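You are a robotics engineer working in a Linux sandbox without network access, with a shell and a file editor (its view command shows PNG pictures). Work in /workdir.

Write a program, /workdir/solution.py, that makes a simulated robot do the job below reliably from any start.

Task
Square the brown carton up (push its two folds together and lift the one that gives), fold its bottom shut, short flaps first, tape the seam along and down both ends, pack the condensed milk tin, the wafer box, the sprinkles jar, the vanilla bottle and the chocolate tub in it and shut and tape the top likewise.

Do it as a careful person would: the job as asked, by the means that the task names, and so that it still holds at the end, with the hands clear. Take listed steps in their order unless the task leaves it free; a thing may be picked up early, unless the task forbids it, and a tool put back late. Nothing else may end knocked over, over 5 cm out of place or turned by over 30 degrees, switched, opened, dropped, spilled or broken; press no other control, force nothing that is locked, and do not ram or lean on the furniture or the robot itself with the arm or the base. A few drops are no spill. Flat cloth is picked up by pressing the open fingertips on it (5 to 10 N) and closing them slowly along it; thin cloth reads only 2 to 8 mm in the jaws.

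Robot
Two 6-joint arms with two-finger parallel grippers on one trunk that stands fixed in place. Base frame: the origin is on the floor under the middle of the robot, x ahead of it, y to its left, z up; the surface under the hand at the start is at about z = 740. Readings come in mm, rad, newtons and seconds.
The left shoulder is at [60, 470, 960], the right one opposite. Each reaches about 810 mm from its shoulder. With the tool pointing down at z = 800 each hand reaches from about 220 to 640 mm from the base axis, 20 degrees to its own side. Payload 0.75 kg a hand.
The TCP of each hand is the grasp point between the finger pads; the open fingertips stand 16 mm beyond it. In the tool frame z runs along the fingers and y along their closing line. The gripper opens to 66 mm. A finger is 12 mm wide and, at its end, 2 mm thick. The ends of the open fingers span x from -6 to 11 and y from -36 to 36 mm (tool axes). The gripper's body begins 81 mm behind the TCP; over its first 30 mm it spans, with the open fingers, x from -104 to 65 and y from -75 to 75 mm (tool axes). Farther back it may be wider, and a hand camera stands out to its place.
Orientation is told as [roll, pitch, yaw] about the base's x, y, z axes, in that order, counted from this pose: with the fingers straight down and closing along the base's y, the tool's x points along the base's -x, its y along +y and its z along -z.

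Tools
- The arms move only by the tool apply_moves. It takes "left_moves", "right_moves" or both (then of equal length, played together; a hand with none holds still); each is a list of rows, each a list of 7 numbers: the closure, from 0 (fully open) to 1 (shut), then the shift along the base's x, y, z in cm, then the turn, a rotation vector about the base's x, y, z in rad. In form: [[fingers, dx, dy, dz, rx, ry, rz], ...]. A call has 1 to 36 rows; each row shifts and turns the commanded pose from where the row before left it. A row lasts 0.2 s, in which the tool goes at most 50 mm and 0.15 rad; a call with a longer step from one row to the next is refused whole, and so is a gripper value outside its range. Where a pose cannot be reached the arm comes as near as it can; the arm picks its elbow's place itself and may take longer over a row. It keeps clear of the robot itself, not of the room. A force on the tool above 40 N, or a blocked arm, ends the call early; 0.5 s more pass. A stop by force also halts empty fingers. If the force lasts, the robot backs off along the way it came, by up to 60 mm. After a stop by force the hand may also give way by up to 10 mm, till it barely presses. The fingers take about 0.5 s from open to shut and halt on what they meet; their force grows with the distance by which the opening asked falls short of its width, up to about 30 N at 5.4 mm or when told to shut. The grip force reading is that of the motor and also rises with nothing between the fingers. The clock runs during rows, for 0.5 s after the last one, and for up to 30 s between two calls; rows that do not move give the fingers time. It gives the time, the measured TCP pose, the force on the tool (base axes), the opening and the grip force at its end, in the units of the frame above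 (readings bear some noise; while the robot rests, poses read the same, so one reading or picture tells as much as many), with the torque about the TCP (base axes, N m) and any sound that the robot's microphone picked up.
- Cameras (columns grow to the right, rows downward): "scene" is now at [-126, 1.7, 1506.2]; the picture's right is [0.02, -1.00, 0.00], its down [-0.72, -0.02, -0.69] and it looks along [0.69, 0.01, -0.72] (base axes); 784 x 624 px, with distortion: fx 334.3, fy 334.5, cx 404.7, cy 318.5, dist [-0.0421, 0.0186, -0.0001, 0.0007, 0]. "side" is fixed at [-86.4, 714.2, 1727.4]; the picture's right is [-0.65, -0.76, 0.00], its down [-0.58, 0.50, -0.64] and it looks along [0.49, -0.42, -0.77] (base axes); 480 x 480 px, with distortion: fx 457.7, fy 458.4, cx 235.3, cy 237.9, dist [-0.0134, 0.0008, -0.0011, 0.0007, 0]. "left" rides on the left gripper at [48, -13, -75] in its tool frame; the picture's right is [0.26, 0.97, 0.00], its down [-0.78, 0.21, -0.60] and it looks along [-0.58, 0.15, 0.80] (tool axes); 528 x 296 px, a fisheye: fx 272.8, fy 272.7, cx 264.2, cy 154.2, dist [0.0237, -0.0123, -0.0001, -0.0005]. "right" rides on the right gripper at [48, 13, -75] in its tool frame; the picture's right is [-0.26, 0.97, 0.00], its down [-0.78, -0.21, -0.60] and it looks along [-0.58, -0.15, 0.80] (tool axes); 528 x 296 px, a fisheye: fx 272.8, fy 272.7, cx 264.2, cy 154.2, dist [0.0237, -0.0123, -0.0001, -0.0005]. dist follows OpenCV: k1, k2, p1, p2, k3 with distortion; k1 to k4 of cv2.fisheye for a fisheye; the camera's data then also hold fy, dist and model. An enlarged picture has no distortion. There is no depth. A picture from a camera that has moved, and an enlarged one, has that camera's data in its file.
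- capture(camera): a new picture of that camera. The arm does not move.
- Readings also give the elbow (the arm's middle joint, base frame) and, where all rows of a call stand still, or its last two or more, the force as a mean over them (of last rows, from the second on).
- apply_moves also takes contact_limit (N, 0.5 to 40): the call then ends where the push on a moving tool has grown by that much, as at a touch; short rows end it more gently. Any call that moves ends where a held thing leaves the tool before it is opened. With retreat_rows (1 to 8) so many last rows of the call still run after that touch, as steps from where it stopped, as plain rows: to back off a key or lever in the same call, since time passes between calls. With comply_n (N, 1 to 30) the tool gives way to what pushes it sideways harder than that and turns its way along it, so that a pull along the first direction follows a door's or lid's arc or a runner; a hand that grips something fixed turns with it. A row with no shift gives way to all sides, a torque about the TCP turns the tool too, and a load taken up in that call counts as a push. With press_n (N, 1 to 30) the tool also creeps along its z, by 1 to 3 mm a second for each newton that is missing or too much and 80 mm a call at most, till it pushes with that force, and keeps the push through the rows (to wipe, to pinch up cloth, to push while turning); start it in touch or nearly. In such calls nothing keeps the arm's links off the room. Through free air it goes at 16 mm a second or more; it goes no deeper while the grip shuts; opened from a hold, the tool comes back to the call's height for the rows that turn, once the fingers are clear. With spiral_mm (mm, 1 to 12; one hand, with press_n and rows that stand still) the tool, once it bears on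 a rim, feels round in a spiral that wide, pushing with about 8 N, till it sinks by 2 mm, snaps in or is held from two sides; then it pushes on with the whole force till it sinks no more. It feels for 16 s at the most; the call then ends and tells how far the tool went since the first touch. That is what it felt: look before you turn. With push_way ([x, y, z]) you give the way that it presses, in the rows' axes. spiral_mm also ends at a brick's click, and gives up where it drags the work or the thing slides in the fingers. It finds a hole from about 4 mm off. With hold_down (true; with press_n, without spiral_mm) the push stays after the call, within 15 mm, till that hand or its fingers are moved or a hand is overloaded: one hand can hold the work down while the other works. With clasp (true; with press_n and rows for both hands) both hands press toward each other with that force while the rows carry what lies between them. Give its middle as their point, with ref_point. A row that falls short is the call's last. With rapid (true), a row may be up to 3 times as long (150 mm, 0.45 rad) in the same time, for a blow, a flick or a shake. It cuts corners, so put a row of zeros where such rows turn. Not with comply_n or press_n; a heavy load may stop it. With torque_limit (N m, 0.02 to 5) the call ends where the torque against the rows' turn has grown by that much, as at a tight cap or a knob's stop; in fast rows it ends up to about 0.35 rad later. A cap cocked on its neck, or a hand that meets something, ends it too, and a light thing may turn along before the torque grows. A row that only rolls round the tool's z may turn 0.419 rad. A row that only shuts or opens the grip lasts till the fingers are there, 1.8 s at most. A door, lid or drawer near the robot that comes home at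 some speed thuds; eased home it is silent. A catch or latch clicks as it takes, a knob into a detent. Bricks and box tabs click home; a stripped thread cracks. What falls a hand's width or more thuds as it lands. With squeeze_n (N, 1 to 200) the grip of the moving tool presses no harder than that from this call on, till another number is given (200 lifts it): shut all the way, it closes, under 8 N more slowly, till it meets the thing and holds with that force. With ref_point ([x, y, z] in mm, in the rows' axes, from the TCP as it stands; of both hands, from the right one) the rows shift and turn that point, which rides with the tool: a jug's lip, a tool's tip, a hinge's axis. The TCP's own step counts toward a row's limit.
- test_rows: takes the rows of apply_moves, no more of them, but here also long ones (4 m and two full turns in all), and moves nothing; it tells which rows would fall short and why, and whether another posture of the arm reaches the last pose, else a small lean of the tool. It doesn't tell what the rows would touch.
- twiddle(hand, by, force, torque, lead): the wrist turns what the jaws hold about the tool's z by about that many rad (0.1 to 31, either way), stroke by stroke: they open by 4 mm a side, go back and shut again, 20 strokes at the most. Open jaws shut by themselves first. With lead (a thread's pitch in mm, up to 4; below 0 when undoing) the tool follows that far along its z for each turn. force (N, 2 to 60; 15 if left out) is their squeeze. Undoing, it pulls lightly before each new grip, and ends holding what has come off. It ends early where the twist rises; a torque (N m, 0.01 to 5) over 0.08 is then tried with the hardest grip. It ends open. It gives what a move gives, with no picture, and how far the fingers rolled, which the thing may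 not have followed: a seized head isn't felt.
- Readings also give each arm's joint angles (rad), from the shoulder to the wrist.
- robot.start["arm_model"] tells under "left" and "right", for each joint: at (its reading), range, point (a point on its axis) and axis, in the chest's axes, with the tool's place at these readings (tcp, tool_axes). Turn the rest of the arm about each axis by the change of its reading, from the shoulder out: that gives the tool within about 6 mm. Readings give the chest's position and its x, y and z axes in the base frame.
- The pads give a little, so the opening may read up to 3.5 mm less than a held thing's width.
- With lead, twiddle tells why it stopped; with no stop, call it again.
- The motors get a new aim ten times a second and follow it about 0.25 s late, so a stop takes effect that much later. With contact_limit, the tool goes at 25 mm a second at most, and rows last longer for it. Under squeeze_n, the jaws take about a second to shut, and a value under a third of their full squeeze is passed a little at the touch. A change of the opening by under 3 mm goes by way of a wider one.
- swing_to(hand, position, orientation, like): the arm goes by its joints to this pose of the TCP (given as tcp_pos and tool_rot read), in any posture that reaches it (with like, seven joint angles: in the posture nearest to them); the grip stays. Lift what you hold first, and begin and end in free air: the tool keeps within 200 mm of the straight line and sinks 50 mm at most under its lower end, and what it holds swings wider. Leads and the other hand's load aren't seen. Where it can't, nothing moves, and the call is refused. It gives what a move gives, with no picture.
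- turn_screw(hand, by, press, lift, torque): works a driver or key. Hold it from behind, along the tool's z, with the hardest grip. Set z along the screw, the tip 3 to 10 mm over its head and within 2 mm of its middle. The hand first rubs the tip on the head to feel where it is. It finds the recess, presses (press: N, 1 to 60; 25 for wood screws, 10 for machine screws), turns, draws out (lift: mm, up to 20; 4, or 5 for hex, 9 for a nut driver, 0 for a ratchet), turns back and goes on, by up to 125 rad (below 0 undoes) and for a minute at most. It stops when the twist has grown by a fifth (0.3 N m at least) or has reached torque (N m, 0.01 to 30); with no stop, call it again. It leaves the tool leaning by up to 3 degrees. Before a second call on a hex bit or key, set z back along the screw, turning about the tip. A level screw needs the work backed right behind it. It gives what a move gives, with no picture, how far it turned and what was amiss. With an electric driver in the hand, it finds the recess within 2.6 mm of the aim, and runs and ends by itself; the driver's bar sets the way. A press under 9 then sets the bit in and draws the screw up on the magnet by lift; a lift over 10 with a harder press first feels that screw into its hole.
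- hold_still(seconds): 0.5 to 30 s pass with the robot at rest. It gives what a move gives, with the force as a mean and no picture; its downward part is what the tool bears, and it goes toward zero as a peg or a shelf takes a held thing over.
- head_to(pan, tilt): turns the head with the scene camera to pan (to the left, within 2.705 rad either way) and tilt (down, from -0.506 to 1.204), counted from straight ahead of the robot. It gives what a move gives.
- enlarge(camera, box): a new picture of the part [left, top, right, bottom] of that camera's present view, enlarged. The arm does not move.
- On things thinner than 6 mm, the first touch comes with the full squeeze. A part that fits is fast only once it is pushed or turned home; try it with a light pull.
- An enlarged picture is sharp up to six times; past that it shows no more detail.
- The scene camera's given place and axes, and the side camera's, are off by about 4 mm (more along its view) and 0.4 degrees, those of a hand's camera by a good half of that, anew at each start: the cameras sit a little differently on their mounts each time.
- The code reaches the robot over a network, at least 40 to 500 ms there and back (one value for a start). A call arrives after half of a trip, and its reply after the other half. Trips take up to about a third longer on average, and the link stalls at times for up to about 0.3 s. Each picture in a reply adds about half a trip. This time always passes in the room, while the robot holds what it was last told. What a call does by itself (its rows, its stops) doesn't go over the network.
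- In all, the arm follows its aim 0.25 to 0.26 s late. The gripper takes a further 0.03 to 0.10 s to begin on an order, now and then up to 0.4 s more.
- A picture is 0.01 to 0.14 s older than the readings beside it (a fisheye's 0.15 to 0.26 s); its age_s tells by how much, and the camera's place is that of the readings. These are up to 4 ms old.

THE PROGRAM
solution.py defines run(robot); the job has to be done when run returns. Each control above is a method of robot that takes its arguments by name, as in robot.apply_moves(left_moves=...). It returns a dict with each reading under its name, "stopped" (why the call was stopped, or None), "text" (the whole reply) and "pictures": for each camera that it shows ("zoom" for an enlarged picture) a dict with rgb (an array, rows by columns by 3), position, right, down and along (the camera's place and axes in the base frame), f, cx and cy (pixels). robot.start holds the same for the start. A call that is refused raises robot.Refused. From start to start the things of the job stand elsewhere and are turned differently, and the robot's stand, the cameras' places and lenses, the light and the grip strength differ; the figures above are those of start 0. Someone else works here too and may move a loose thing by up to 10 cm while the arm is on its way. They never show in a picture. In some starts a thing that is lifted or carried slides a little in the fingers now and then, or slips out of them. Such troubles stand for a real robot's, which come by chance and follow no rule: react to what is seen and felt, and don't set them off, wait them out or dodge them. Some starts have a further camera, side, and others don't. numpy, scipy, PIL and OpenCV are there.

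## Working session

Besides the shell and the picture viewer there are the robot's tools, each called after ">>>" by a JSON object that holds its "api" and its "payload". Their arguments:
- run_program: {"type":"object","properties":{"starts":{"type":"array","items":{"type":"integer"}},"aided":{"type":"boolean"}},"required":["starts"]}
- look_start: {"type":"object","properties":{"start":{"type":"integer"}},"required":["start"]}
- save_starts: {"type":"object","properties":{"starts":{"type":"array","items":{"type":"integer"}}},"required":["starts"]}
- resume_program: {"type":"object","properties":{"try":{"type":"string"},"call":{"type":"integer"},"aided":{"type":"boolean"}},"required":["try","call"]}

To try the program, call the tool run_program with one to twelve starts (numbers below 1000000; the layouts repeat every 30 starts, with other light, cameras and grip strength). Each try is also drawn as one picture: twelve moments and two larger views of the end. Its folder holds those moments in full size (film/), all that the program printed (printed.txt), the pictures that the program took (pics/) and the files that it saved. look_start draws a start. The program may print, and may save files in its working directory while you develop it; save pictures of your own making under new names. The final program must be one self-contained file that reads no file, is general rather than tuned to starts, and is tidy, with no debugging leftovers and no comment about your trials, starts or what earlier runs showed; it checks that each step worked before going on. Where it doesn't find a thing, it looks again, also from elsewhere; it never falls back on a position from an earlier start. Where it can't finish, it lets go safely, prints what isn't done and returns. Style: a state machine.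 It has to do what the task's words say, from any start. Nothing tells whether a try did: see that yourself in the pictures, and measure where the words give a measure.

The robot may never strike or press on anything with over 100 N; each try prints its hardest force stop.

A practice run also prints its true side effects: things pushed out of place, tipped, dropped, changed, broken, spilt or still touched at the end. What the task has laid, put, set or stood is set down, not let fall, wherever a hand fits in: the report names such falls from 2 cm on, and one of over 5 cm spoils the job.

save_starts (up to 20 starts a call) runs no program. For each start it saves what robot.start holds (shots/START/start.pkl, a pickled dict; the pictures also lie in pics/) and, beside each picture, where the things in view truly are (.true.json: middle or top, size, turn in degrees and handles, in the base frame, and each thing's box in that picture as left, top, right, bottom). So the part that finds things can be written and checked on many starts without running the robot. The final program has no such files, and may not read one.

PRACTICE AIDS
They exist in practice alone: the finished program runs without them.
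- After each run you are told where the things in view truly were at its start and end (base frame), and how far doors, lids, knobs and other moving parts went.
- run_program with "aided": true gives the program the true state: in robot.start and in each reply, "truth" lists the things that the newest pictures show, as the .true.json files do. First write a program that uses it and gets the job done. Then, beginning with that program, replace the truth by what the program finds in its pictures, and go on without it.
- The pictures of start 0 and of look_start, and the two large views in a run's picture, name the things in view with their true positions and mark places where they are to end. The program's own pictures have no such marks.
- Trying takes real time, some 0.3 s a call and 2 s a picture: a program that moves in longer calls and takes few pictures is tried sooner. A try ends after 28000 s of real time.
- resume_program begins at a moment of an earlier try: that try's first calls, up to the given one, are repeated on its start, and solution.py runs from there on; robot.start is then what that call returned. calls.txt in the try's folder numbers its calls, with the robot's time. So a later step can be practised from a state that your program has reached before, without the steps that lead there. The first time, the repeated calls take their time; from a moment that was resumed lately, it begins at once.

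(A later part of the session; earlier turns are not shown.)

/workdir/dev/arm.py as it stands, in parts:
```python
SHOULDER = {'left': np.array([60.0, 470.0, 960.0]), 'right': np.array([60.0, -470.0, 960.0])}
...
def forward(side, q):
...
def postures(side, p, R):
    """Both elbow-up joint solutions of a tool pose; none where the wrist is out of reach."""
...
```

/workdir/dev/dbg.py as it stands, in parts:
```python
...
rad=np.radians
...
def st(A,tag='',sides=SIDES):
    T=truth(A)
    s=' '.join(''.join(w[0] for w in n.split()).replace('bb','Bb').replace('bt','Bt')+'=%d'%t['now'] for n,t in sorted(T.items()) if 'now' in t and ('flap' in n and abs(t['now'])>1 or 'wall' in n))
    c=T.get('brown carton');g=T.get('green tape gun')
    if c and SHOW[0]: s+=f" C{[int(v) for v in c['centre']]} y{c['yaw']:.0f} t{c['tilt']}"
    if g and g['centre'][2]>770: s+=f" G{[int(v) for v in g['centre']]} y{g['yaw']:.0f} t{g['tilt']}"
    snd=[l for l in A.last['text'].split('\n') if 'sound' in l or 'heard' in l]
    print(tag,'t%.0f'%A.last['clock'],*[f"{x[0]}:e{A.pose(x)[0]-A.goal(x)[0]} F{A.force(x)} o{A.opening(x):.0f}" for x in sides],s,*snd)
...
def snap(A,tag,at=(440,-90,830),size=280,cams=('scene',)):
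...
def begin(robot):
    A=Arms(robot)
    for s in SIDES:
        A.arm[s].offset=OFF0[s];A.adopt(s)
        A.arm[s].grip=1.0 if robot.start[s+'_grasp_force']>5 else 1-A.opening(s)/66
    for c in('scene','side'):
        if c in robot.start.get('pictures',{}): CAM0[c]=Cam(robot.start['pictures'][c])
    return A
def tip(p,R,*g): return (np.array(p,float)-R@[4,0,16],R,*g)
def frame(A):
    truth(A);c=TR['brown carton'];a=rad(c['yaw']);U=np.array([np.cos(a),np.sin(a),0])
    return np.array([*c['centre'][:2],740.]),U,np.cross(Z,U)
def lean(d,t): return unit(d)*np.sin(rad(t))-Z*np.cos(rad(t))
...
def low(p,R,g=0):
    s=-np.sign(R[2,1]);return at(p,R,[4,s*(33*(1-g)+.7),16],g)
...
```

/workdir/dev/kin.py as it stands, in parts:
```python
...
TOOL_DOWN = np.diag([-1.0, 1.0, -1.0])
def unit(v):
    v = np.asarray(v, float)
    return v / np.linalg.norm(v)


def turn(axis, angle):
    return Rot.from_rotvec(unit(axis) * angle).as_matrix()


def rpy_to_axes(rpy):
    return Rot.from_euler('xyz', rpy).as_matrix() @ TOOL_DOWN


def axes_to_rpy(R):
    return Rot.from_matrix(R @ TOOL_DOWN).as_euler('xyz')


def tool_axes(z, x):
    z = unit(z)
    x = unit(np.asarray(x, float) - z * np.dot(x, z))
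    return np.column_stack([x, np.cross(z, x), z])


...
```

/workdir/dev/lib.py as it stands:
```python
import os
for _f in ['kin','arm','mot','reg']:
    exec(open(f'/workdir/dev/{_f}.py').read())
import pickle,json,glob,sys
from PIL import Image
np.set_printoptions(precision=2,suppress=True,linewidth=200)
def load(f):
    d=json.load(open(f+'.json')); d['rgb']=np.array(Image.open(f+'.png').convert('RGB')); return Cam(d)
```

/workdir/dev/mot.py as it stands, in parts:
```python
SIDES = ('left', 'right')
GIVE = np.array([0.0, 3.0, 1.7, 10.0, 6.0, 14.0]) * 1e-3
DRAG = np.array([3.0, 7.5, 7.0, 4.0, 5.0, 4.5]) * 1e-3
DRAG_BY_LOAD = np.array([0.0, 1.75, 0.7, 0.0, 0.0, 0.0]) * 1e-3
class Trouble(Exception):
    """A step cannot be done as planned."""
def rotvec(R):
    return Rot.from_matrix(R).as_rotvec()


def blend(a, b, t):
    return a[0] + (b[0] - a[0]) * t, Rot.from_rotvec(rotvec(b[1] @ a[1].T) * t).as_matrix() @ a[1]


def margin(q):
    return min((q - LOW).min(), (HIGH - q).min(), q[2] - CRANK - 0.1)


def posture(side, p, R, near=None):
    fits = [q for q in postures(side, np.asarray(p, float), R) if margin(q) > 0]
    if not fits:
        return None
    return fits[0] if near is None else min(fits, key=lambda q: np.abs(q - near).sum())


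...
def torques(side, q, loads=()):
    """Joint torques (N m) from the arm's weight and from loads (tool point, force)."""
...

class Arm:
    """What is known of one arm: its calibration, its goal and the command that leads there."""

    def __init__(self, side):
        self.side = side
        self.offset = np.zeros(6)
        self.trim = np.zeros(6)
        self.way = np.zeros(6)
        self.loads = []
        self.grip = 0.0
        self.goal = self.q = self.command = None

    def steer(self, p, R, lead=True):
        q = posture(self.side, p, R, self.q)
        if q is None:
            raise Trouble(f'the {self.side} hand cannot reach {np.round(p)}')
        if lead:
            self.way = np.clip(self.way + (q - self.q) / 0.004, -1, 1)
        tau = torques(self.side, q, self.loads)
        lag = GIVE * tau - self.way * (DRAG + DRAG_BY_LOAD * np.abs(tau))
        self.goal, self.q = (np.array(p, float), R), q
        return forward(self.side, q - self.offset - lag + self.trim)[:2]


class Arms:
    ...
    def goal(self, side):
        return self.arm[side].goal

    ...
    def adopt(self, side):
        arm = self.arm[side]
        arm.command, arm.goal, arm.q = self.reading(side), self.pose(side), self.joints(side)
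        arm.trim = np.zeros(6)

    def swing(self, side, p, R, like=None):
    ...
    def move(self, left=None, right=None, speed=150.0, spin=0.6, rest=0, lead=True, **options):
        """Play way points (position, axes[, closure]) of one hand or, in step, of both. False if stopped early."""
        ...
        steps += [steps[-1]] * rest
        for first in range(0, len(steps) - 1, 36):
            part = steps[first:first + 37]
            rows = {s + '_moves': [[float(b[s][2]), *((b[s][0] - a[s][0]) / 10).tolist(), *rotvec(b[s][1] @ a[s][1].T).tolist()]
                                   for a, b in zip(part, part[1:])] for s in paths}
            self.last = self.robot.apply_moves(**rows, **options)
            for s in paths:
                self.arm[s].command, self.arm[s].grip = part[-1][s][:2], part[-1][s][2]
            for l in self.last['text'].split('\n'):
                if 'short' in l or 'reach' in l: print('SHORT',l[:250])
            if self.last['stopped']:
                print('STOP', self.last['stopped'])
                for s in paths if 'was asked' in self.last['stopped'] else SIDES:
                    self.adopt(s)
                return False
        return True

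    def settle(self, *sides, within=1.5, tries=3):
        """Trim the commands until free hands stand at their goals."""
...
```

View /workdir/v/a.jpg

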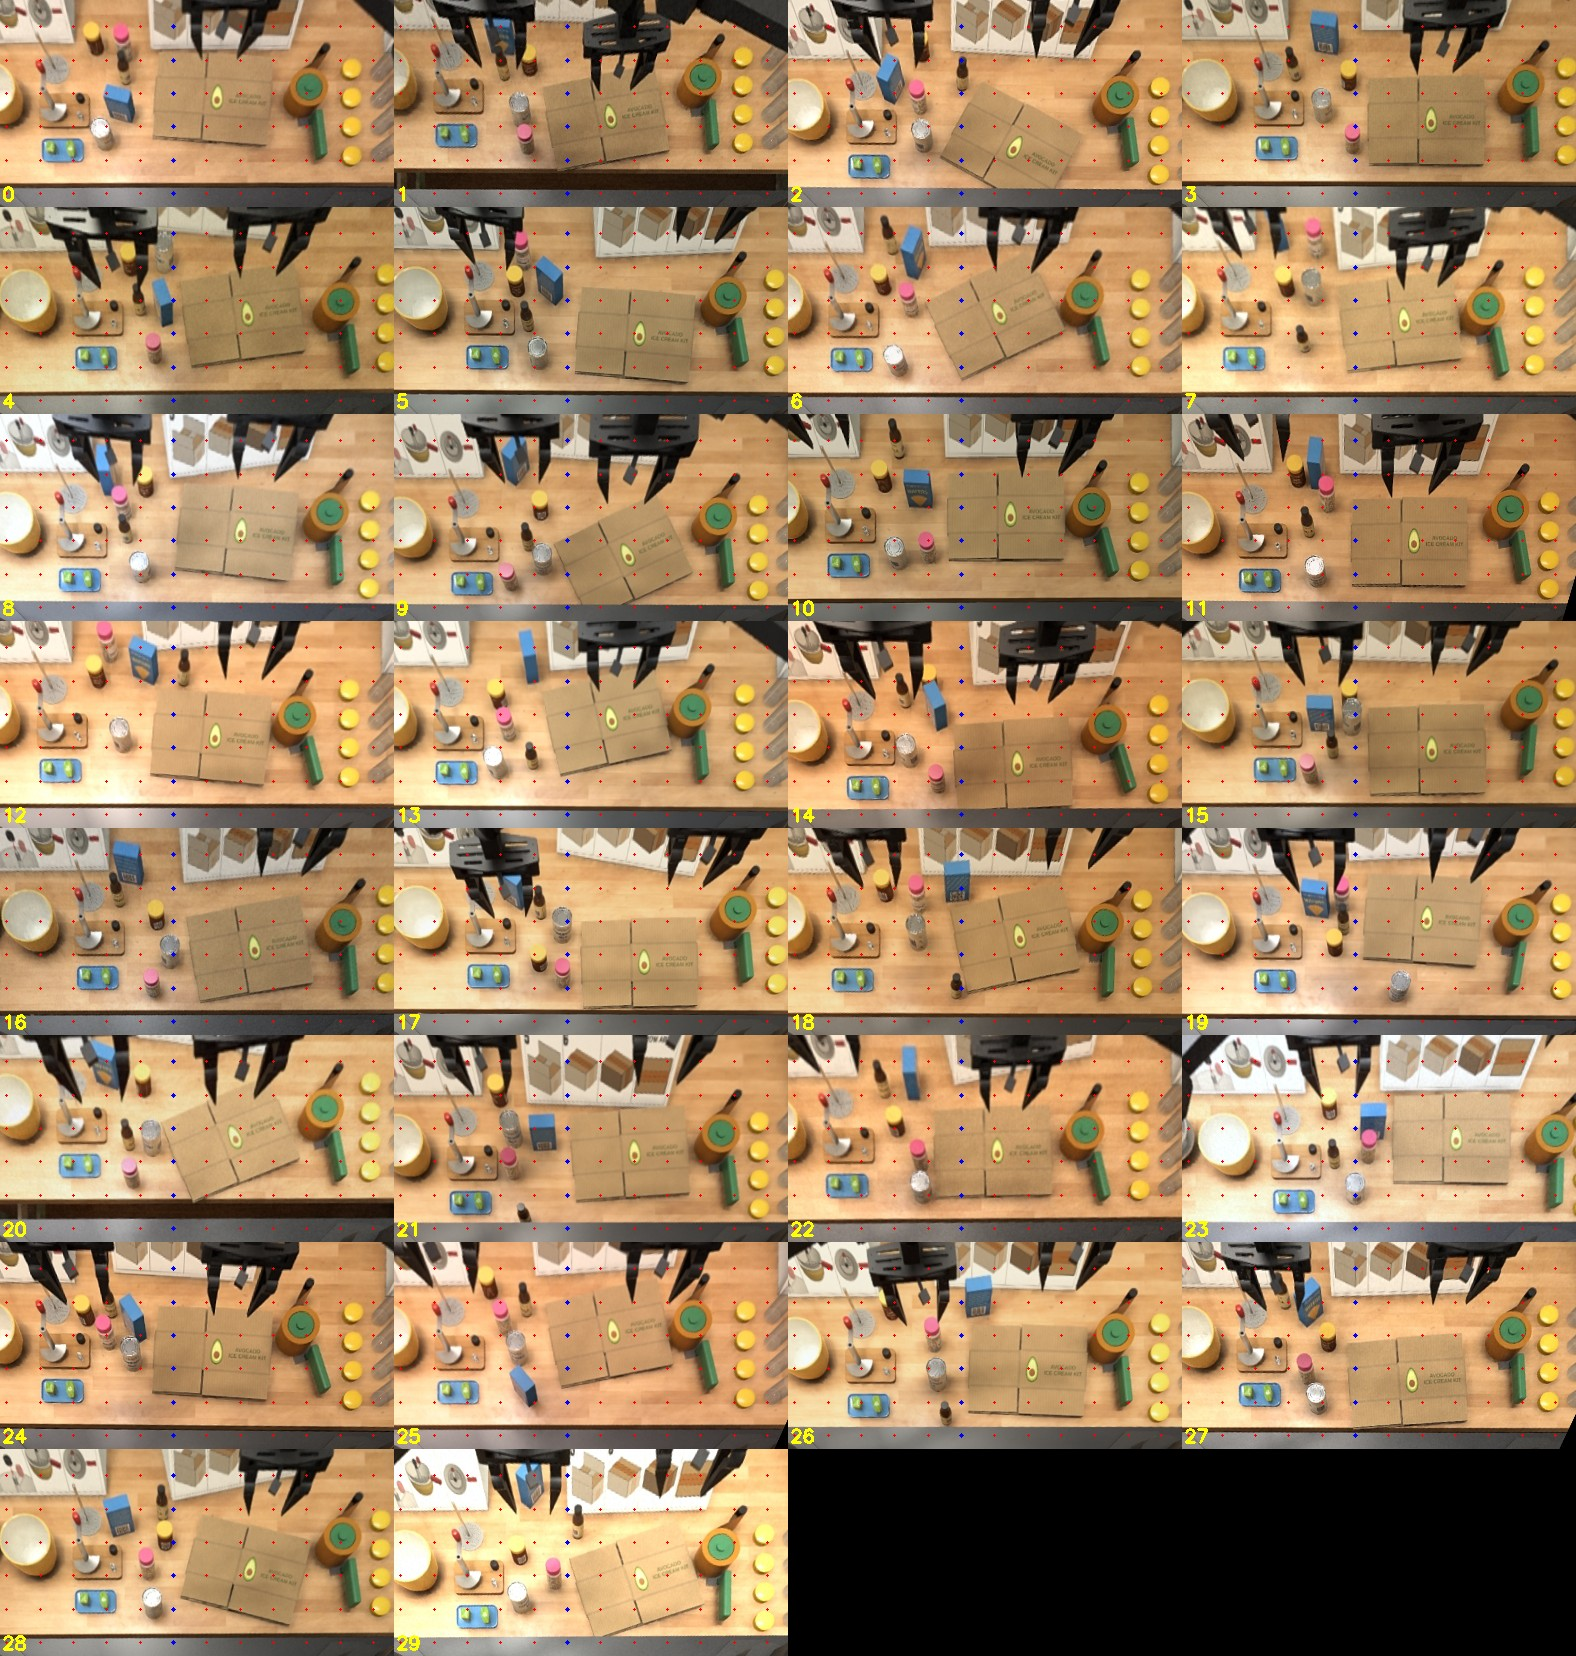

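```bash
cd /workdir/dev
python3 - <<'E'
s=open('kin.py').read()
s=s.replace("""    return Rot.from_rotvec(unit(axis) * angle).as_matrix()""","""    return cv2.Rodrigues(unit(axis) * angle)[0]""")
open('kin.py','w').write(s)
s=open('mot.py').read()
s=s.replace("""            for l in self.last['text'].split('\\n'):
                if 'short' in l or 'reach' in l: print('SHORT',l[:250])
            if self.last['stopped']:
                print('STOP', self.last['stopped'])
                for s in paths if 'was asked' in self.last['stopped'] else SIDES:
                    self.adopt(s)
                return False
""","""            why = self.last['stopped'] or next((l for l in self.last['text'].split('\\n') if 'out of reach' in l), None)
            if why:
                print('STOP', why[:200])
                for s in SIDES if 'the measured one' in why else paths:
                    self.adopt(s)
                return False
""")
s=s.replace('''class Arm:
''','''class Solid:
    """A box, rounded about its third axis by a radius."""

    def __init__(self, centre, half, axes=None, radius=0.0):
        self.centre, self.half = np.array(centre, float), np.array(half, float)
        self.axes, self.radius = np.eye(3) if axes is None else axes, radius

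    def distance(self, P):
        d = np.abs((P - self.centre) @ self.axes) - self.half
        flat = np.linalg.norm(np.maximum(d[..., :2], 0), axis=-1) + np.minimum(d[..., :2].max(-1), 0) - self.radius
        return np.hypot(np.maximum(flat, 0), np.maximum(d[..., 2], 0)) + np.minimum(np.maximum(flat, d[..., 2]), 0)


ROBOT = [Solid([-115, 0, 640], [300, 700, 200])] + [Solid(SHOULDER[s] - 40 * Z, [0, 0, 90], radius=85) for s in SIDES]
BODY = np.array([[x, y, -88, 21] for x in (-16, 15) for y in (-58, -20, 20, 58)]
                + [[-90, 0, -116, 30], [-52, 0, -112, 20], [0, 0, -135, 38], [0, 0, -190, 35]], float)


def balls(side, q, opening=66.0, fingers=True):
    """Centres and radii of balls that cover the hand and the forearm."""
    p, R, wrist, elbow = forward(side, q)
    local = [BODY, [[55, 14 if side == 'right' else -14, -84, 14]]]
    if fingers:
        local += [[[x, s * (opening / 2 + y), z, r] for s in (-1, 1)
                   for x, y, z, r in ((-11, 15, -48, 14), (16, 15, -48, 14), (-4, 10, -22, 10), (11, 10, -22, 10), (4, 4, -2, 8))]]
    local = np.vstack(local)
    fore = wrist + np.linspace(0.15, 1, 7)[:, None] * (elbow - wrist)
    return np.vstack([p + local[:, :3] @ R.T, fore]), np.r_[local[:, 3], [35] * 7]


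def clearance(side, q, solids, **hand):
    P, r = balls(side, q, **hand)
    return min((s.distance(P) - r).min() for s in solids)


def trace(side, poses, q):
    """The joint angles along a stroke that begins in posture q; None if the arm cannot follow it."""
    out = [q]
    for a, b in zip(poses, poses[1:]):
        n = int(max(np.linalg.norm(b[0] - a[0]) / 40, np.linalg.norm(rotvec(b[1] @ a[1].T)) / 0.25)) + 1
        for k in range(1, n + 1):
            q = posture(side, *blend(a, b, k / n), out[-1])
            if q is None or np.abs(q - out[-1]).max() > 1.0:
                return None
            out.append(q)
    return out


def ease(side, poses, solids=(), start=None, **hand):
    """The room in mm (a radian of joint travel counts as 100) that the best posture leaves along a stroke, and that posture."""
    best = -np.inf, None
    for q in postures(side, *poses[0][:2]) if start is None else [start]:
        path = trace(side, poses, q) if margin(q) > 0 else None
        if path:
            room = min(min(100 * margin(k), 100 * (abs(k[4]) - 0.12), clearance(side, k, ROBOT + list(solids), **hand)) for k in path)
            room = min(room, 40) + 0.01 * room - 0.5 * max(abs(k[3]) for k in path)
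            if room > best[0]:
                best = room, q
    return best


class Arm:
''',1)
open('mot.py','w').write(s)
s=open('dbg.py').read()
s+='''def go(A,side,poses,**k):
    r,q=ease(side,poses,**k);print('go',side,round(r),None if q is None else np.degrees(q).round())
    A.swing(side,*poses[0][:2],like=q)
'''
open('dbg.py','w').write(s)
s=open('lib.py').read()
s=s.replace("'reg']","'reg','dbg']")
s+='''def show(side,poses,**k):
    r,q=ease(side,poses,**k)
    if q is None: return 'none'
    P=np.degrees(trace(side,poses,q)).round().astype(int)
    return f'{r:.0f} '+' '.join(f'{a}..{b}' for a,b in zip(P.min(0),P.max(0)))
'''
open('lib.py','w').write(s)
E
cat > /tmp/t.py <<'E'
import sys; sys.path.insert(0,'/workdir/dev')
from lib import *
for O,yaw in(([493,-44,740],-94),([510,-120,740],-90),([500,-120,740],-100),([480,-150,740],-105)):
    O=np.array(O,float);U=turn(Z,rad(yaw))@X;V=np.cross(Z,U);P=lambda u,v,z:O+u*U+v*V+z*Z
    print(O,yaw)
    for az in(20,35,50):
      for sg in(1,-1):
        d=turn(Z,-rad(az))@V;RL=tool_axes(lean(d,55),sg*np.cross(d,Z))
        print(' hook',az,sg,show('left',[low(P(72,v,z),RL) for v,z in((-142,110),(-142,5),(-120,5),(-66,66))]))
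    a=55;e=-V*np.cos(rad(a))+Z*np.sin(rad(a))
    G=lambda th,r=45:P(30+150*np.cos(rad(th)),-55.5,5+150*np.sin(rad(th)))+r*e
    for t in(0,25):
      for sg in (1,-1):
        RR=tool_axes(-e*np.cos(rad(t))-U*np.sin(rad(t)),-U*sg)
        st_=[tip(G(2,130),RR)]+[tip(G(th),RR) for th in(2,30,60,90,110,90)]
        C0=P(0,0,75),np.column_stack([U,V,Z]);C1=np.array([370,-150,740+150.]),np.column_stack([-X,-Z,-Y]) 
        C1=C1[0],turn(Z,rad(90))@np.column_stack([-Y,-Z,X]) ;C2=C1[0],turn(Z,rad(-90))@np.column_stack([-Y,-Z,X])
        p,R=st_[-1]
        f=lambda C:(C[0]+C[1]@C0[1].T@(p-C0[0]),C[1]@C0[1].T@R)
        print(' pinch',t,sg,show('right',st_),'|',show('right',st_+[(p+60*Z,R),f(C2)]))
E
python3 /tmp/t.py
```

```text
[493. -44. 740.] -94
 hook 20 1 19 67..74 45..59 57..70 104..117 -44..-39 -6..16
 hook 20 -1 12 67..75 47..60 54..68 -74..-61 40..45 -7..14
 hook 35 1 25 63..71 41..54 67..79 87..114 -27..-22 -12..23
 hook 35 -1 3 64..71 41..55 65..78 -91..-64 22..28 -12..21
 hook 50 1 -4 59..66 38..52 70..84 52..141 -13..-5 -49..46
 hook 50 -1 -2 60..67 38..53 70..84 -125..-42 6..13 -45..43
 pinch 0 1 39 50..63 8..35 69..128 110..144 -66..-30 -11..26 | none
 pinch 0 -1 40 51..64 9..36 66..127 -68..-35 30..67 -11..24 | 40 5..64 -4..36 66..129 -68..62 30..69 -27..24
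 pinch 25 1 none | none
 pinch 25 -1 none | none
[ 510. -120.  740.] -90
 hook 20 1 none
 hook 20 -1 none
 hook 35 1 none
 hook 35 -1 none
 hook 50 1 none
 hook 50 -1 none
 pinch 0 1 20 34..56 0..21 92..139 87..143 -52..-19 -17..32 | none
 pinch 0 -1 21 35..57 1..23 90..138 -91..-37 19..53 -16..31 | 21 5..57 -4..23 90..138 -91..62 19..67 -27..31
 pinch 25 1 4 16..47 -2..19 109..147 -18..138 10..23 -37..145 | 4 13..47 -21..19 109..147 -18..138 10..39 -37..145
 pinch 25 -1 none | none
[ 500. -120.  740.] -100
 hook 20 1 none
 hook 20 -1 none
 hook 35 1 4 65..71 51..67 36..60 109..145 -29..-22 -47..-5
 hook 35 -1 3 65..72 51..68 33..58 -69..-35 23..30 -47..-6
 hook 50 1 -2 61..67 48..64 41..65 -68..-2 6..20 92..162
 hook 50 -1 -1 61..68 48..64 41..64 -68..-3 7..20 -86..-18
 pinch 0 1 37 45..59 1..26 84..137 102..143 -62..-29 -5..36 | none
 pinch 0 -1 39 46..59 2..28 81..136 -76..-37 29..63 -6..35 | 39 5..59 -4..28 81..136 -76..62 29..67 -27..35
 pinch 25 1 none | none
 pinch 25 -1 none | none
[ 480. -150.  740.] -105
 hook 20 1 none
 hook 20 -1 none
 hook 35 1 none
 hook 35 -1 none
 hook 50 1 -5 63..68 49..68 33..62 -39..5 4..24 84..131
 hook 50 -1 -12 63..69 50..68 33..62 -44..3 5..24 -94..-43
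 pinch 0 1 29 48..60 -2..23 89..142 103..142 -63..-32 1..43 | none
 pinch 0 -1 31 49..60 -1..24 87..140 -75..-38 32..64 1..42 | 31 5..60 -5..24 87..140 -75..62 32..69 -27..42
 pinch 25 1 6 33..54 -11..13 112..158 12..133 -29..-11 6..117 | none
 pinch 25 -1 6 35..55 -11..13 110..157 -165..-46 11..28 6..116 | 6 12..55 -20..13 110..157 -165..83 11..40 -37..116
```

```bash
cd /workdir/dev
cat > e8.py <<'E'
def exp(A):
    O,U,V=frame(A)
    P=lambda u,v,z:O+u*U+v*V+z*Z
    d=unit((P(-50,0,0)-SHOULDER['left'])*[1,1,0]);RL=tool_axes(lean(d,28),-d)
    E=lambda a:-V*np.cos(rad(a))+Z*np.sin(rad(a))
    def RR(a,t=15,sg=1): return tool_axes(-E(a)*np.cos(rad(t))-U*np.sin(rad(t)),sg*U)
    G=lambda a,sg,*g:tip(P(75,-55.5,8)+33*E(a),RR(a,15,sg),*g)
    stroke=lambda sg:[low(P(80,-142,z),RR(33,15,sg)) for z in(120,6)]+[G(50,sg),G(95,sg)]
    print([ease('right',stroke(sg))[0] for sg in(1,-1)]);sg=1
    go(A,'right',stroke(sg));go(A,'left',[tip(P(-50,0,z),RL) for z in(130,0)])
    R=RR(33,15,sg)
    A.move(right=low(P(80,-142,25),R),left=tip(P(-50,0,25),RL,0));st(A,'above')
    A.move(right=low(P(80,-142,5.5),R),left=tip(P(-50,0,-6),RL),speed=30,rest=1);A.settle('right',within=.7);st(A,'press')
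    for u,v,z in((80,-133,5.5),(79,-124,5.5),(75,-104,6.5)):
        A.move(right=low(P(u,v,z),R),speed=30);st(A,f'v{v}',['right'])
        if v<-130:A.settle('right',within=.7)
        else:snap(A,f'v{v}',P(80,-90,30),120,('scene','right'))
    A.move(right=[(*blend(A.goal('right'),G(50,sg),t),t) for t in np.linspace(.1,1,10)],rest=2);st(A,'pinch')
    snap(A,'pinch',P(80,-60,30),200)
    A.move(right=[G(a,sg) for a in(65,80,95)]);st(A,'bend')
    A.move(right=G(75,sg),left=tip(P(-50,0,150),RL));st(A,'relax')
    A.swing('left',np.array([330,250,1050.]),TOOL_DOWN)
    p,R=A.goal('right');A.move(right=(p+100*Z,R));st(A,'lift',['right'])
    snap(A,'lift',P(80,-60,130),220,('scene','side'))
E
./mk e8.py
```

```text
(no output)
```

>>> {"api": "run_program", "payload": {"starts": [0], "aided": true}}

```text
start 0: the program ran to its end; ended at 0 s after 1 calls; force stops 0; side effects: none; picture: runs/017_start0/film.png
truly, at the start (base frame, mm): brown carton middle [493.0, -44.0, 742.0], turned -94.0 degrees; condensed milk tin middle [359.0, 205.0, 773.0], turned -3.0 degrees; brown carton inside top [444.0, -40.0, 818.0], turned -94.0 degrees; wafer box middle [442.0, 154.0, 780.0], turned 74.0 degrees; sprinkles jar middle [618.0, 144.0, 777.0], turned -4.0 degrees; vanilla bottle middle [548.0, 143.0, 781.0], turned 172.0 degrees; chocolate tub middle [643.0, 233.0, 767.0], turned 63.0 degrees; brown carton left bottom flap middle [405.0, -12.0, 748.0], turned to 0.0 degrees (shut 90.0, open 0.0); brown carton front bottom flap middle [399.0, -37.0, 742.0], turned to 0.0 degrees (shut 90.0, open 0.0); brown carton back bottom flap middle [388.0, -186.0, 751.0], turned to 0.0 degrees (shut 90.0, open 0.0); brown carton left wall middle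 [495.0, -19.0, 748.0], turned to 2.0 degrees (shut 90.0, open 0.0); brown carton back wall middle [481.0, -193.0, 751.0], turned to 178.0 degrees (shut 90.0, open 0.0); brown carton left top flap middle [585.0, -26.0, 748.0], turned to 0.0 degrees (shut 90.0, open 0.0); brown carton front top flap middle [587.0, -51.0, 742.0], turned to 0.0 degrees (shut 90.0, open 0.0); brown carton back top flap middle [575.0, -201.0, 751.0], turned to 0.0 degrees (shut 90.0, open 0.0); yellow pudding basin middle [465.0, 510.0, 776.0], turned -90.0 degrees
truly, at the end (base frame, mm): brown carton middle [493.0, -44.0, 742.0], turned -94.0 degrees; condensed milk tin middle [359.0, 205.0, 773.0], turned -3.0 degrees; brown carton inside top [444.0, -40.0, 818.0], turned -94.0 degrees; wafer box middle [442.0, 154.0, 780.0], turned 74.0 degrees; sprinkles jar middle [618.0, 144.0, 777.0], turned -4.0 degrees; vanilla bottle middle [548.0, 143.0, 781.0], turned 172.0 degrees; chocolate tub middle [643.0, 233.0, 767.0], turned 63.0 degrees; brown carton left bottom flap middle [405.0, -12.0, 748.0], turned to 0.0 degrees (shut 90.0, open 0.0); brown carton front bottom flap middle [399.0, -37.0, 742.0], turned to 0.0 degrees (shut 90.0, open 0.0); brown carton back bottom flap middle [388.0, -186.0, 751.0], turned to 0.0 degrees (shut 90.0, open 0.0); brown carton left wall middle [495.0, -19.0, 748.0], turned to 2.0 degrees (shut 90.0, open 0.0); brown carton back wall middle [481.0, -193.0, 751.0], turned to 178.0 degrees (shut 90.0, open 0.0); brown carton left top flap middle [585.0, -26.0, 748.0], turned to 0.0 degrees (shut 90.0, open 0.0); brown carton front top flap middle [587.0, -51.0, 742.0], turned to 0.0 degrees (shut 90.0, open 0.0); brown carton back top flap middle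 [575.0, -201.0, 751.0], turned to 0.0 degrees (shut 90.0, open 0.0); yellow pudding basin middle [465.0, 510.0, 776.0], turned -90.0 degrees
truly, parts that move: brown carton left bottom flap turns from 90 (shut) to 0 (open) degrees: 0 at the start, 0 to 0 on the way, 0 at the end; brown carton front bottom flap turns from 90 (shut) to 0 (open) degrees: 0 at the start, 0 to 0 on the way, 0 at the end; brown carton back bottom flap turns from 90 (shut) to 0 (open) degrees: 0 at the start, 0 to 0 on the way, 0 at the end; brown carton left wall turns from 90 (shut) to 0 (open) degrees: 2 at the start, 2 to 2 on the way, 2 at the end; brown carton back wall turns from 90 (shut) to 0 (open) degrees: 178 at the start, 178 to 178 on the way, 178 at the end; brown carton left top flap turns from 90 (shut) to 0 (open) degrees: 0 at the start, 0 to 0 on the way, 0 at the end; brown carton front top flap turns from 90 (shut) to 0 (open) degrees: 0 at the start, 0 to 0 on the way, 0 at the end; brown carton back top flap turns from 90 (shut) to 0 (open) degrees: 0 at the start, 0 to 0 on the way, 0 at the end
```

```bash
cd /workdir; dev/last 4 390
```

```text
/workdir/runs/017_start0
[np.float64(8.114107573721713), -inf]
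go right 8 [68. 17. 123. -93. 44. 50.]
tion=command[0].tolist(), orientation=axes_to_rpy(command[1]).tolist(),
 ~~~~~~~~~~~~~~~~~~~^^^^^^^^^^^^^^^^^^^^^^^^^^^^^^^^^^^^^^^^^^^^^^^^^^^^^^^^^^^^^^^^^^^^^^^^^^^^^^^^^^^^^^^
 like=np.insert(q - arm.offset, 2, 0).tolist())
 ^^^^^^^^^^^^^^^^^^^^^^^^^^^^^^^^^^^^^^^^^^^^^^
 ~~~~~~~~~~~~^^
Refused: it found no way there; nothing moved
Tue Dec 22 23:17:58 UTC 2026
```

View /workdir/v/a.jpg

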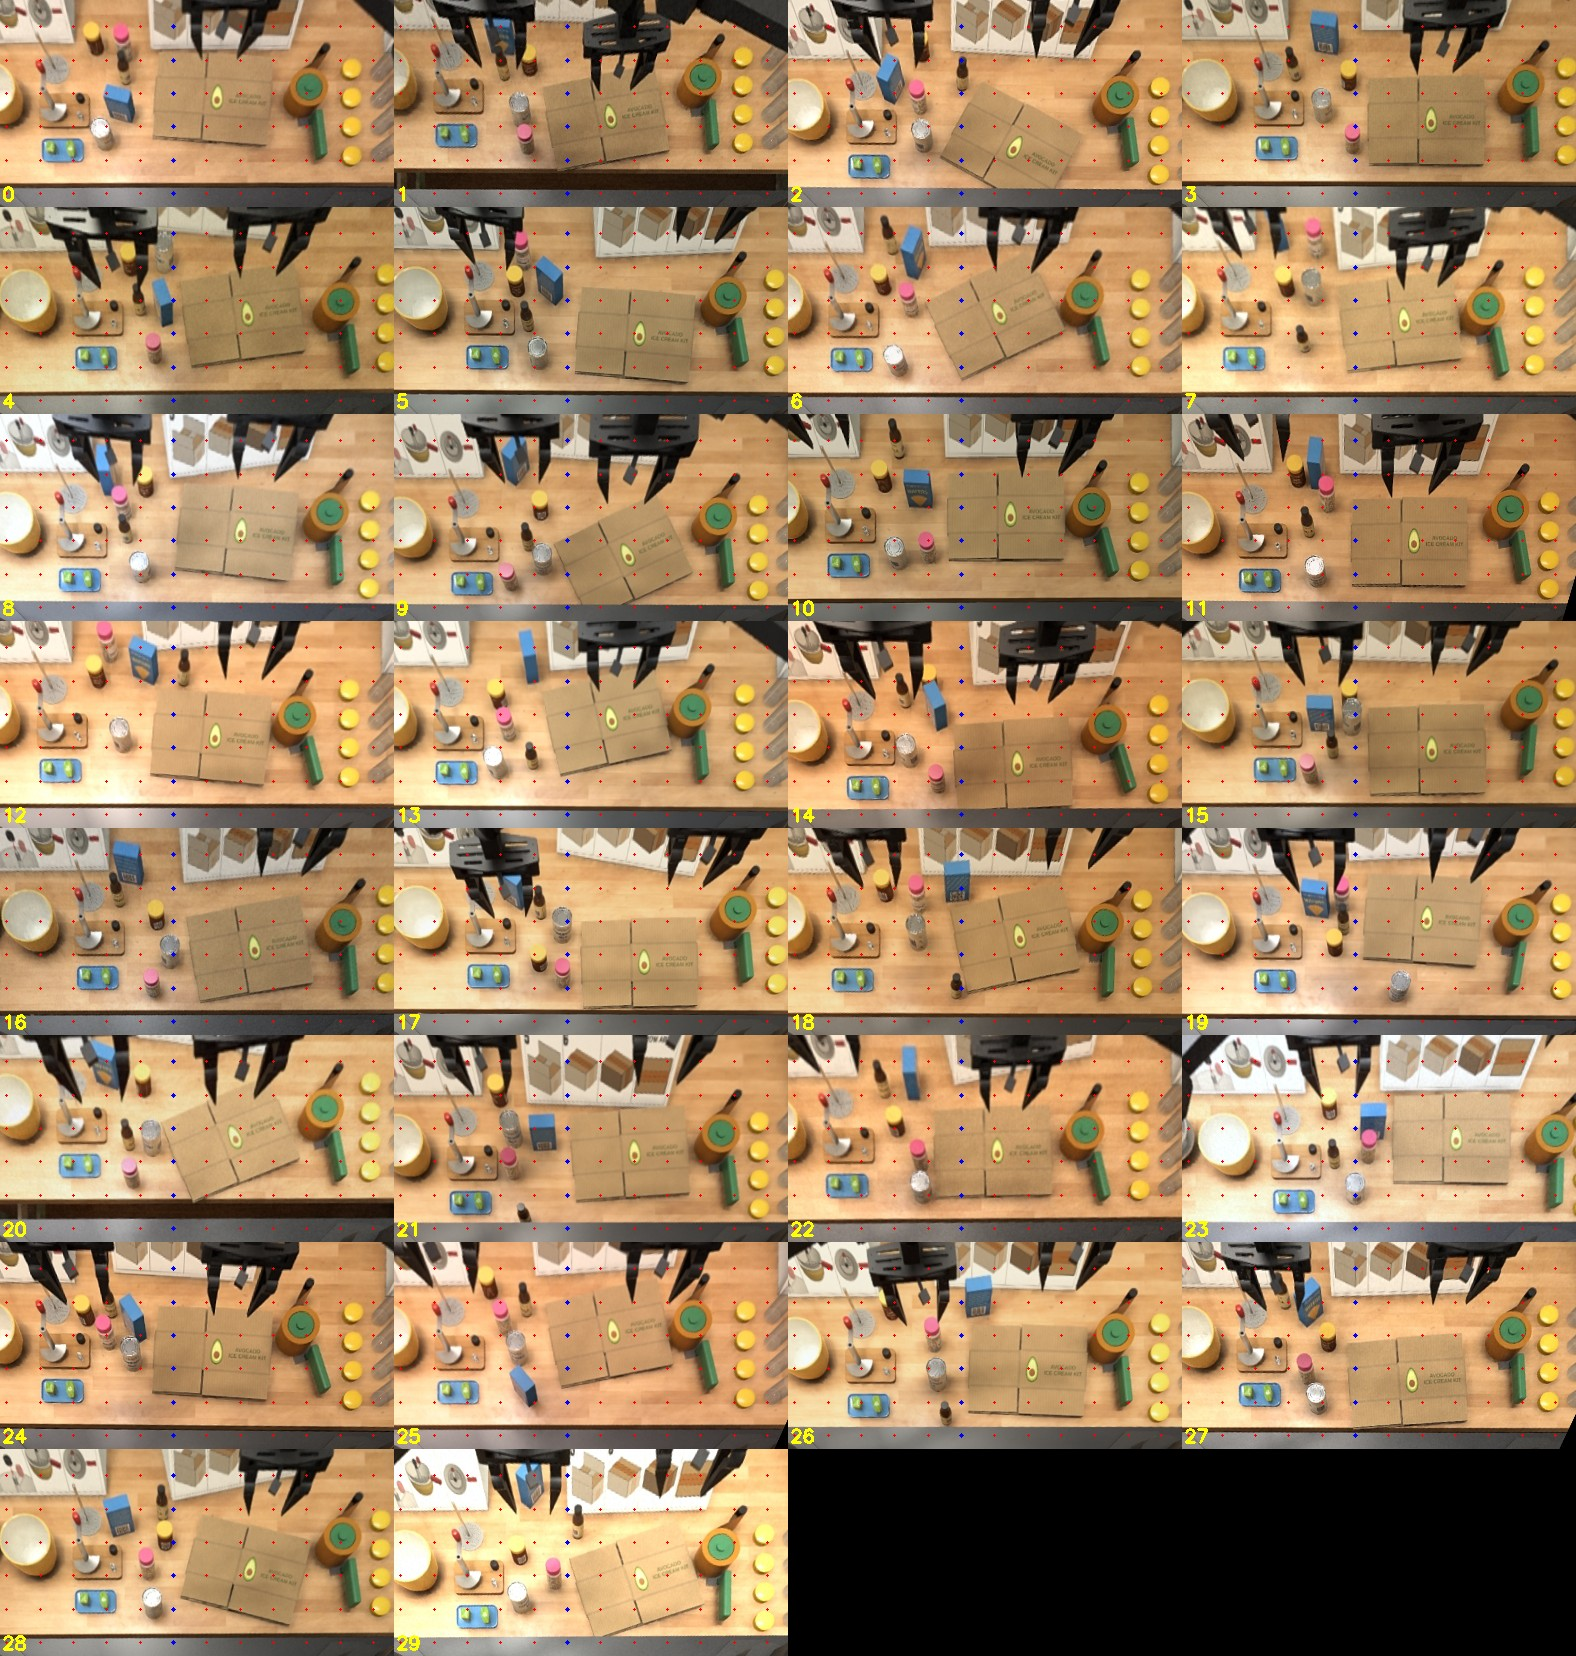

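```bash
cd /workdir/dev; sed -i 's#^d=\$(ls#python3 -c "from PIL import Image;Image.new(\\"RGB\\",(8,8)).save(\\"/workdir/v/a.jpg\\")"; d=$(ls#' last
python3 - <<'E'
s=open('mot.py').read()
a=s.index('class Arm:')
s=s[:a]+'''class Arm:
    """What is known of one arm: its calibration, its goal and the command that leads there."""

    def __init__(self, side):
        self.side = side
        self.offset = np.zeros(6)
        self.trim = np.zeros(6)
        self.way = np.zeros(6)
        self.loads = []
        self.grip = 0.0
        self.q = self.command = None

    def steer(self, q):
        """The pose to command so that the soft joints come to stand at the true angles q."""
        self.way = np.clip(self.way + (q - self.q) / 0.004, -1, 1)
        tau = torques(self.side, q, self.loads)
        lag = GIVE * tau - self.way * (DRAG + DRAG_BY_LOAD * np.abs(tau))
        self.q = q
        return forward(self.side, q - self.offset - lag + self.trim)[:2]


class Arms:
    """Both arms, moved through true tool poses."""

    def __init__(self, robot):
        self.robot = robot
        self.last = robot.start
        self.arm = {s: Arm(s) for s in SIDES}

    def reading(self, side):
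        return np.array(self.last[side + '_tcp_pos'], float), rpy_to_axes(self.last[side + '_tool_rot'])

    def joints(self, side):
        return np.delete(self.last[side + '_joint angles'], 2) + self.arm[side].offset

    def pose(self, side):
        return forward(side, self.joints(side))[:2]

    def goal(self, side):
        return forward(side, self.arm[side].q)[:2]

    def force(self, side):
        return np.array(self.last[side + '_contact_force'], float)

    def opening(self, side):
        return self.last[side + '_opening']

    def adopt(self, side):
        arm = self.arm[side]
        arm.command, arm.q, arm.trim = self.reading(side), self.joints(side), np.zeros(6)

    def swing(self, side, q):
        """Go to the joint angles q by an absolute command, which the relative rows then count from."""
        arm = self.arm[side]
        arm.trim = np.zeros(6)
        command = arm.steer(q)
        self.last = self.robot.swing_to(hand=side, position=command[0].tolist(), orientation=axes_to_rpy(command[1]).tolist(),
                                        like=np.insert(q - arm.offset, 2, 0).tolist())
        arm.command = command

    def play(self, frames, rest=0, **options):
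        """Run through frames, each a dict of (joint angles, closure) by side. False if stopped early."""
        sides = list(frames[0])
        steps = [{s: (*self.arm[s].command, self.arm[s].grip) for s in sides}]
        for frame in frames:
            old, new = steps[-1], {s: (*self.arm[s].steer(q), grip) for s, (q, grip) in frame.items()}
            n = max(count(old[s], new[s], 49, 0.148) for s in sides)
            steps += [{s: (*blend(old[s], new[s], (k + 1) / n), new[s][2]) for s in sides} for k in range(n)]
        steps += [steps[-1]] * rest
        for first in range(0, len(steps) - 1, 36):
            part = steps[first:first + 37]
            rows = {s + '_moves': [[float(b[s][2]), *((b[s][0] - a[s][0]) / 10).tolist(), *rotvec(b[s][1] @ a[s][1].T).tolist()]
                                   for a, b in zip(part, part[1:])] for s in sides}
            self.last = self.robot.apply_moves(**rows, **options)
            for s in sides:
                self.arm[s].command, self.arm[s].grip = part[-1][s][:2], part[-1][s][2]
            why = self.last['stopped'] or next((l for l in self.last['text'].split('\\n') if 'out of reach' in l), None)
            if why:
                print('STOP', why[:200])
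                for s in SIDES if 'the measured one' in why else sides:
                    self.adopt(s)
                return False
        return True

    def travel(self, left=None, right=None, speed=240.0, grips=None):
        """Go through lists of joint angles, straight in joint space."""
        paths = {s: w if isinstance(w, list) else [w] for s, w in zip(SIDES, (left, right)) if w is not None}
        tracks = {}
        for s, path in paths.items():
            self.arm[s].trim = np.zeros(6)
            tracks[s] = []
            for a, b in zip([self.arm[s].q] + path, path):
                n = max(count(forward(s, a), forward(s, b), 0.18 * speed, 0.13), int(np.abs(b - a).max() / 0.2) + 1)
                tracks[s] += list(np.linspace(a, b, n + 1)[1:])
        frames = [{s: (t[min(k, len(t) - 1)], (grips or {}).get(s, self.arm[s].grip)) for s, t in tracks.items()}
                  for k in range(max(map(len, tracks.values())))]
        if not self.play(frames):
            raise Trouble('an arm was stopped on its way')
        for s in paths:
            if np.abs(self.joints(s) - self.arm[s].q).max() > 0.5:
                print('POSTURE', s, np.degrees(self.joints(s)))
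                self.swing(s, self.arm[s].q)

    def move(self, left=None, right=None, speed=150.0, spin=0.6, rest=0, **options):
        """Go straight through way points (position, axes[, closure]) of one hand or, in step, of both."""
        paths = {s: w if isinstance(w, list) else [w] for s, w in zip(SIDES, (left, right)) if w is not None}
        frames = [{s: (self.arm[s].q, self.arm[s].grip) for s in paths}]
        for i in range(max(map(len, paths.values()))):
            legs = {}
            for s, path in paths.items():
                a, w = forward(s, frames[-1][s][0]), path[min(i, len(path) - 1)]
                b = a[0] if w[0] is None else np.asarray(w[0], float), a[1] if w[1] is None else w[1]
                legs[s] = a, b, w[2] if len(w) > 2 else frames[-1][s][1]
            n = max(count(a, b, 0.2 * speed, 0.2 * spin) for a, b, _ in legs.values())
            for k in range(1, n + 1):
                frames.append({s: (posture(s, *blend(a, b, k / n), frames[-1][s][0]), grip) for s, (a, b, grip) in legs.items()})
                for s in paths:
                    if frames[-1][s][0] is None:
                        raise Trouble(f'the {s} hand cannot reach {np.round(legs[s][1][0])}')
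        return self.play(frames[1:], rest, **options)

    def settle(self, *sides, within=1.5, tries=3):
        """Trim the commands until free hands stand at their goals."""
        for _ in range(tries):
            off = [s for s in sides if np.linalg.norm(self.pose(s)[0] - self.goal(s)[0]) > within]
            if not off:
                return
            for s in off:
                self.arm[s].trim += np.clip(0.85 * (self.arm[s].q - self.joints(s)), -0.03, 0.03)
            self.move(**{s: (None, None) for s in off}, rest=1)
'''
s=s.replace('''def margin(q):''','''def count(a, b, shift, angle):
    """Into how many steps the way from pose a to pose b must be cut."""
    return int(max(np.linalg.norm(b[0] - a[0]) / shift, np.linalg.norm(rotvec(b[1] @ a[1].T)) / angle)) + 1


def margin(q):''')
s=s.replace("n = int(max(np.linalg.norm(b[0] - a[0]) / 40, np.linalg.norm(rotvec(b[1] @ a[1].T)) / 0.25)) + 1","n = count(a, b, 40, 0.25)")
s=s.replace("- 0.5 * max(abs(k[3]) for k in path)","- 10 * (q[4] < 0)")
open('mot.py','w').write(s)
s=open('dbg.py').read()
s=s.replace("    A.swing(side,*poses[0][:2],like=q)\n","    A.travel(**{side:q})\n")
s=s.replace("    for c in('scene','side'):","""    if RESUME: 
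        for s in SIDES:
            a=A.arm[s];d=RESUME[s];a.q,a.way,a.trim=map(np.array,d[:3]);a.command=np.array(d[3]),np.array(d[4]);a.grip=d[5];a.loads=[(np.array(u),np.array(v)) for u,v in d[6]]
    else:
        for s in SIDES: A.swing(s,A.joints(s))
    for c in('scene','side'):""")
s=s.replace("CAM0={}\n","""CAM0={};RESUME=None
def mark(A,name,**extra):
    d={s:[a.q,a.way,a.trim,*a.command,a.grip,a.loads] for s,a in A.arm.items()};d['clock']=A.last['clock'];d['name']=name;d.update(extra)
    json.dump(d,open(f'mark_{name}.json','w'),default=lambda a:a.tolist())
""")
s=s.replace("[-600:]","[-300:]")
open('dbg.py','w').write(s)
E
cat > mk <<'E'
#!/usr/bin/env python3
# mk exp.py [run mark]: build solution.py; with a mark, embed the arm state and tell the resume call
import sys,glob,json
d='/workdir/dev/';s=''.join(open(d+f).read() for f in['kin.py','arm.py','mot.py','dbg.py',sys.argv[1]])
if len(sys.argv)>2:
    r=glob.glob(f'/workdir/runs/{int(sys.argv[2]):03d}_*')[0];m=json.load(open(f'{r}/mark_{sys.argv[3]}.json'))
    s+=f'\nRESUME={m!r}\n'
    L=[l.split() for l in open(r+'/calls.txt')]
    print(r,min(L,key=lambda l:abs(float(l[1])-m['clock'])),m['clock'])
open('/workdir/solution.py','w').write(s)
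E
python3 - <<'E'
s=open('/workdir/dev/e8.py').read()
s=s.replace("A.swing('left',np.array([330,250,1050.]),TOOL_DOWN)","go(A,'left',[(np.array([330,250,1050.]),TOOL_DOWN)])")+"    mark(A,'lift')\n"
open('/workdir/dev/e8.py','w').write(s)
E
./mk e8.py
```

```text
(no output)
```

>>> {"api": "run_program", "payload": {"starts": [0], "aided": true}}

```text
start 0: the program ran to its end; ended at 38 s after 26 calls; force stops 0; side effects: kit box back bottom is still touched; picture: runs/018_start0/film.png
truly, at the start (base frame, mm): brown carton middle [493.0, -44.0, 742.0], turned -94.0 degrees; condensed milk tin middle [359.0, 205.0, 773.0], turned -3.0 degrees; brown carton inside top [444.0, -40.0, 818.0], turned -94.0 degrees; wafer box middle [442.0, 154.0, 780.0], turned 74.0 degrees; sprinkles jar middle [618.0, 144.0, 777.0], turned -4.0 degrees; vanilla bottle middle [548.0, 143.0, 781.0], turned 172.0 degrees; chocolate tub middle [643.0, 233.0, 767.0], turned 63.0 degrees; brown carton left bottom flap middle [405.0, -12.0, 748.0], turned to 0.0 degrees (shut 90.0, open 0.0); brown carton front bottom flap middle [399.0, -37.0, 742.0], turned to 0.0 degrees (shut 90.0, open 0.0); brown carton back bottom flap middle [388.0, -186.0, 751.0], turned to 0.0 degrees (shut 90.0, open 0.0); brown carton left wall middle [495.0, -19.0, 748.0], turned to 2.0 degrees (shut 90.0, open 0.0); brown carton back wall middle [481.0, -193.0, 751.0], turned to 178.0 degrees (shut 90.0, open 0.0); brown carton left top flap middle [585.0, -26.0, 748.0], turned to 0.0 degrees (shut 90.0, open 0.0); brown carton front top flap middle [587.0, -51.0, 742.0], turned to 0.0 degrees (shut 90.0, open 0.0); brown carton back top flap middle [575.0, -201.0, 751.0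], turned to 0.0 degrees (shut 90.0, open 0.0); yellow pudding basin middle [465.0, 510.0, 776.0], turned -90.0 degrees
truly, at the end (base frame, mm): brown carton middle [484.0, -55.0, 794.0], turned -94.0 degrees; condensed milk tin middle [359.0, 205.0, 773.0], turned -3.0 degrees; brown carton inside top [470.0, -54.0, 884.0], turned -94.0 degrees; wafer box middle [442.0, 154.0, 780.0], turned 74.0 degrees; sprinkles jar middle [618.0, 144.0, 777.0], turned -4.0 degrees; vanilla bottle middle [548.0, 143.0, 781.0], turned 172.0 degrees; chocolate tub middle [643.0, 233.0, 767.0], turned 63.0 degrees; brown carton front bottom flap middle [398.0, -49.0, 832.0], turned to 0.1 degrees (shut 90.0, open 0.0); brown carton back bottom flap middle [415.0, -200.0, 861.0], turned to -49.1 degrees (shut 90.0, open 0.0); brown carton left bottom flap middle [406.0, -24.0, 837.0], turned to 0.0 degrees (shut 90.0, open 0.0); brown carton right bottom flap middle [391.0, -224.0, 833.0], turned to 0.0 degrees (shut 90.0, open 0.0); brown carton back wall middle [477.0, -204.0, 802.0], turned to 178.0 degrees (shut 90.0, open 0.0); brown carton left wall middle [488.0, -30.0, 800.0], turned to 2.0 degrees (shut 90.0, open 0.0); brown carton right wall middle [472.0, -230.0, 796.0], turned to 2.0 degrees (shut 90.0, open 0.0); brown carton front top flap middle [569.0, -61.0, 756.0], turned to 1.3 degrees (shut 90.0, open 0.0); brown carton left top flap middle [570.0, -36.0, 763.0], turned to -0.9 degrees (shut 90.0, open 0.0)
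truly, parts that move: brown carton left bottom flap turns from 90 (shut) to 0 (open) degrees: 0 at the start, 0 to 0 on the way, 0 at the end; brown carton front bottom flap turns from 90 (shut) to 0 (open) degrees: 0 at the start, 0 to 0.1 on the way, 0.1 at the end; brown carton back bottom flap turns from 90 (shut) to 0 (open) degrees: 0 at the start, -67.7 to 0 on the way, -49.1 at the end; brown carton left wall turns from 90 (shut) to 0 (open) degrees: 2 at the start, 2 to 2 on the way, 2 at the end; brown carton back wall turns from 90 (shut) to 0 (open) degrees: 178 at the start, 178 to 178 on the way, 178 at the end; brown carton left top flap turns from 90 (shut) to 0 (open) degrees: 0 at the start, -0.9 to 0 on the way, -0.9 at the end; brown carton front top flap turns from 90 (shut) to 0 (open) degrees: 0 at the start, 0 to 1.3 on the way, 1.3 at the end; brown carton back top flap turns from 90 (shut) to 0 (open) degrees: 0 at the start, -0.7 to 0 on the way, -0.7 at the end
```

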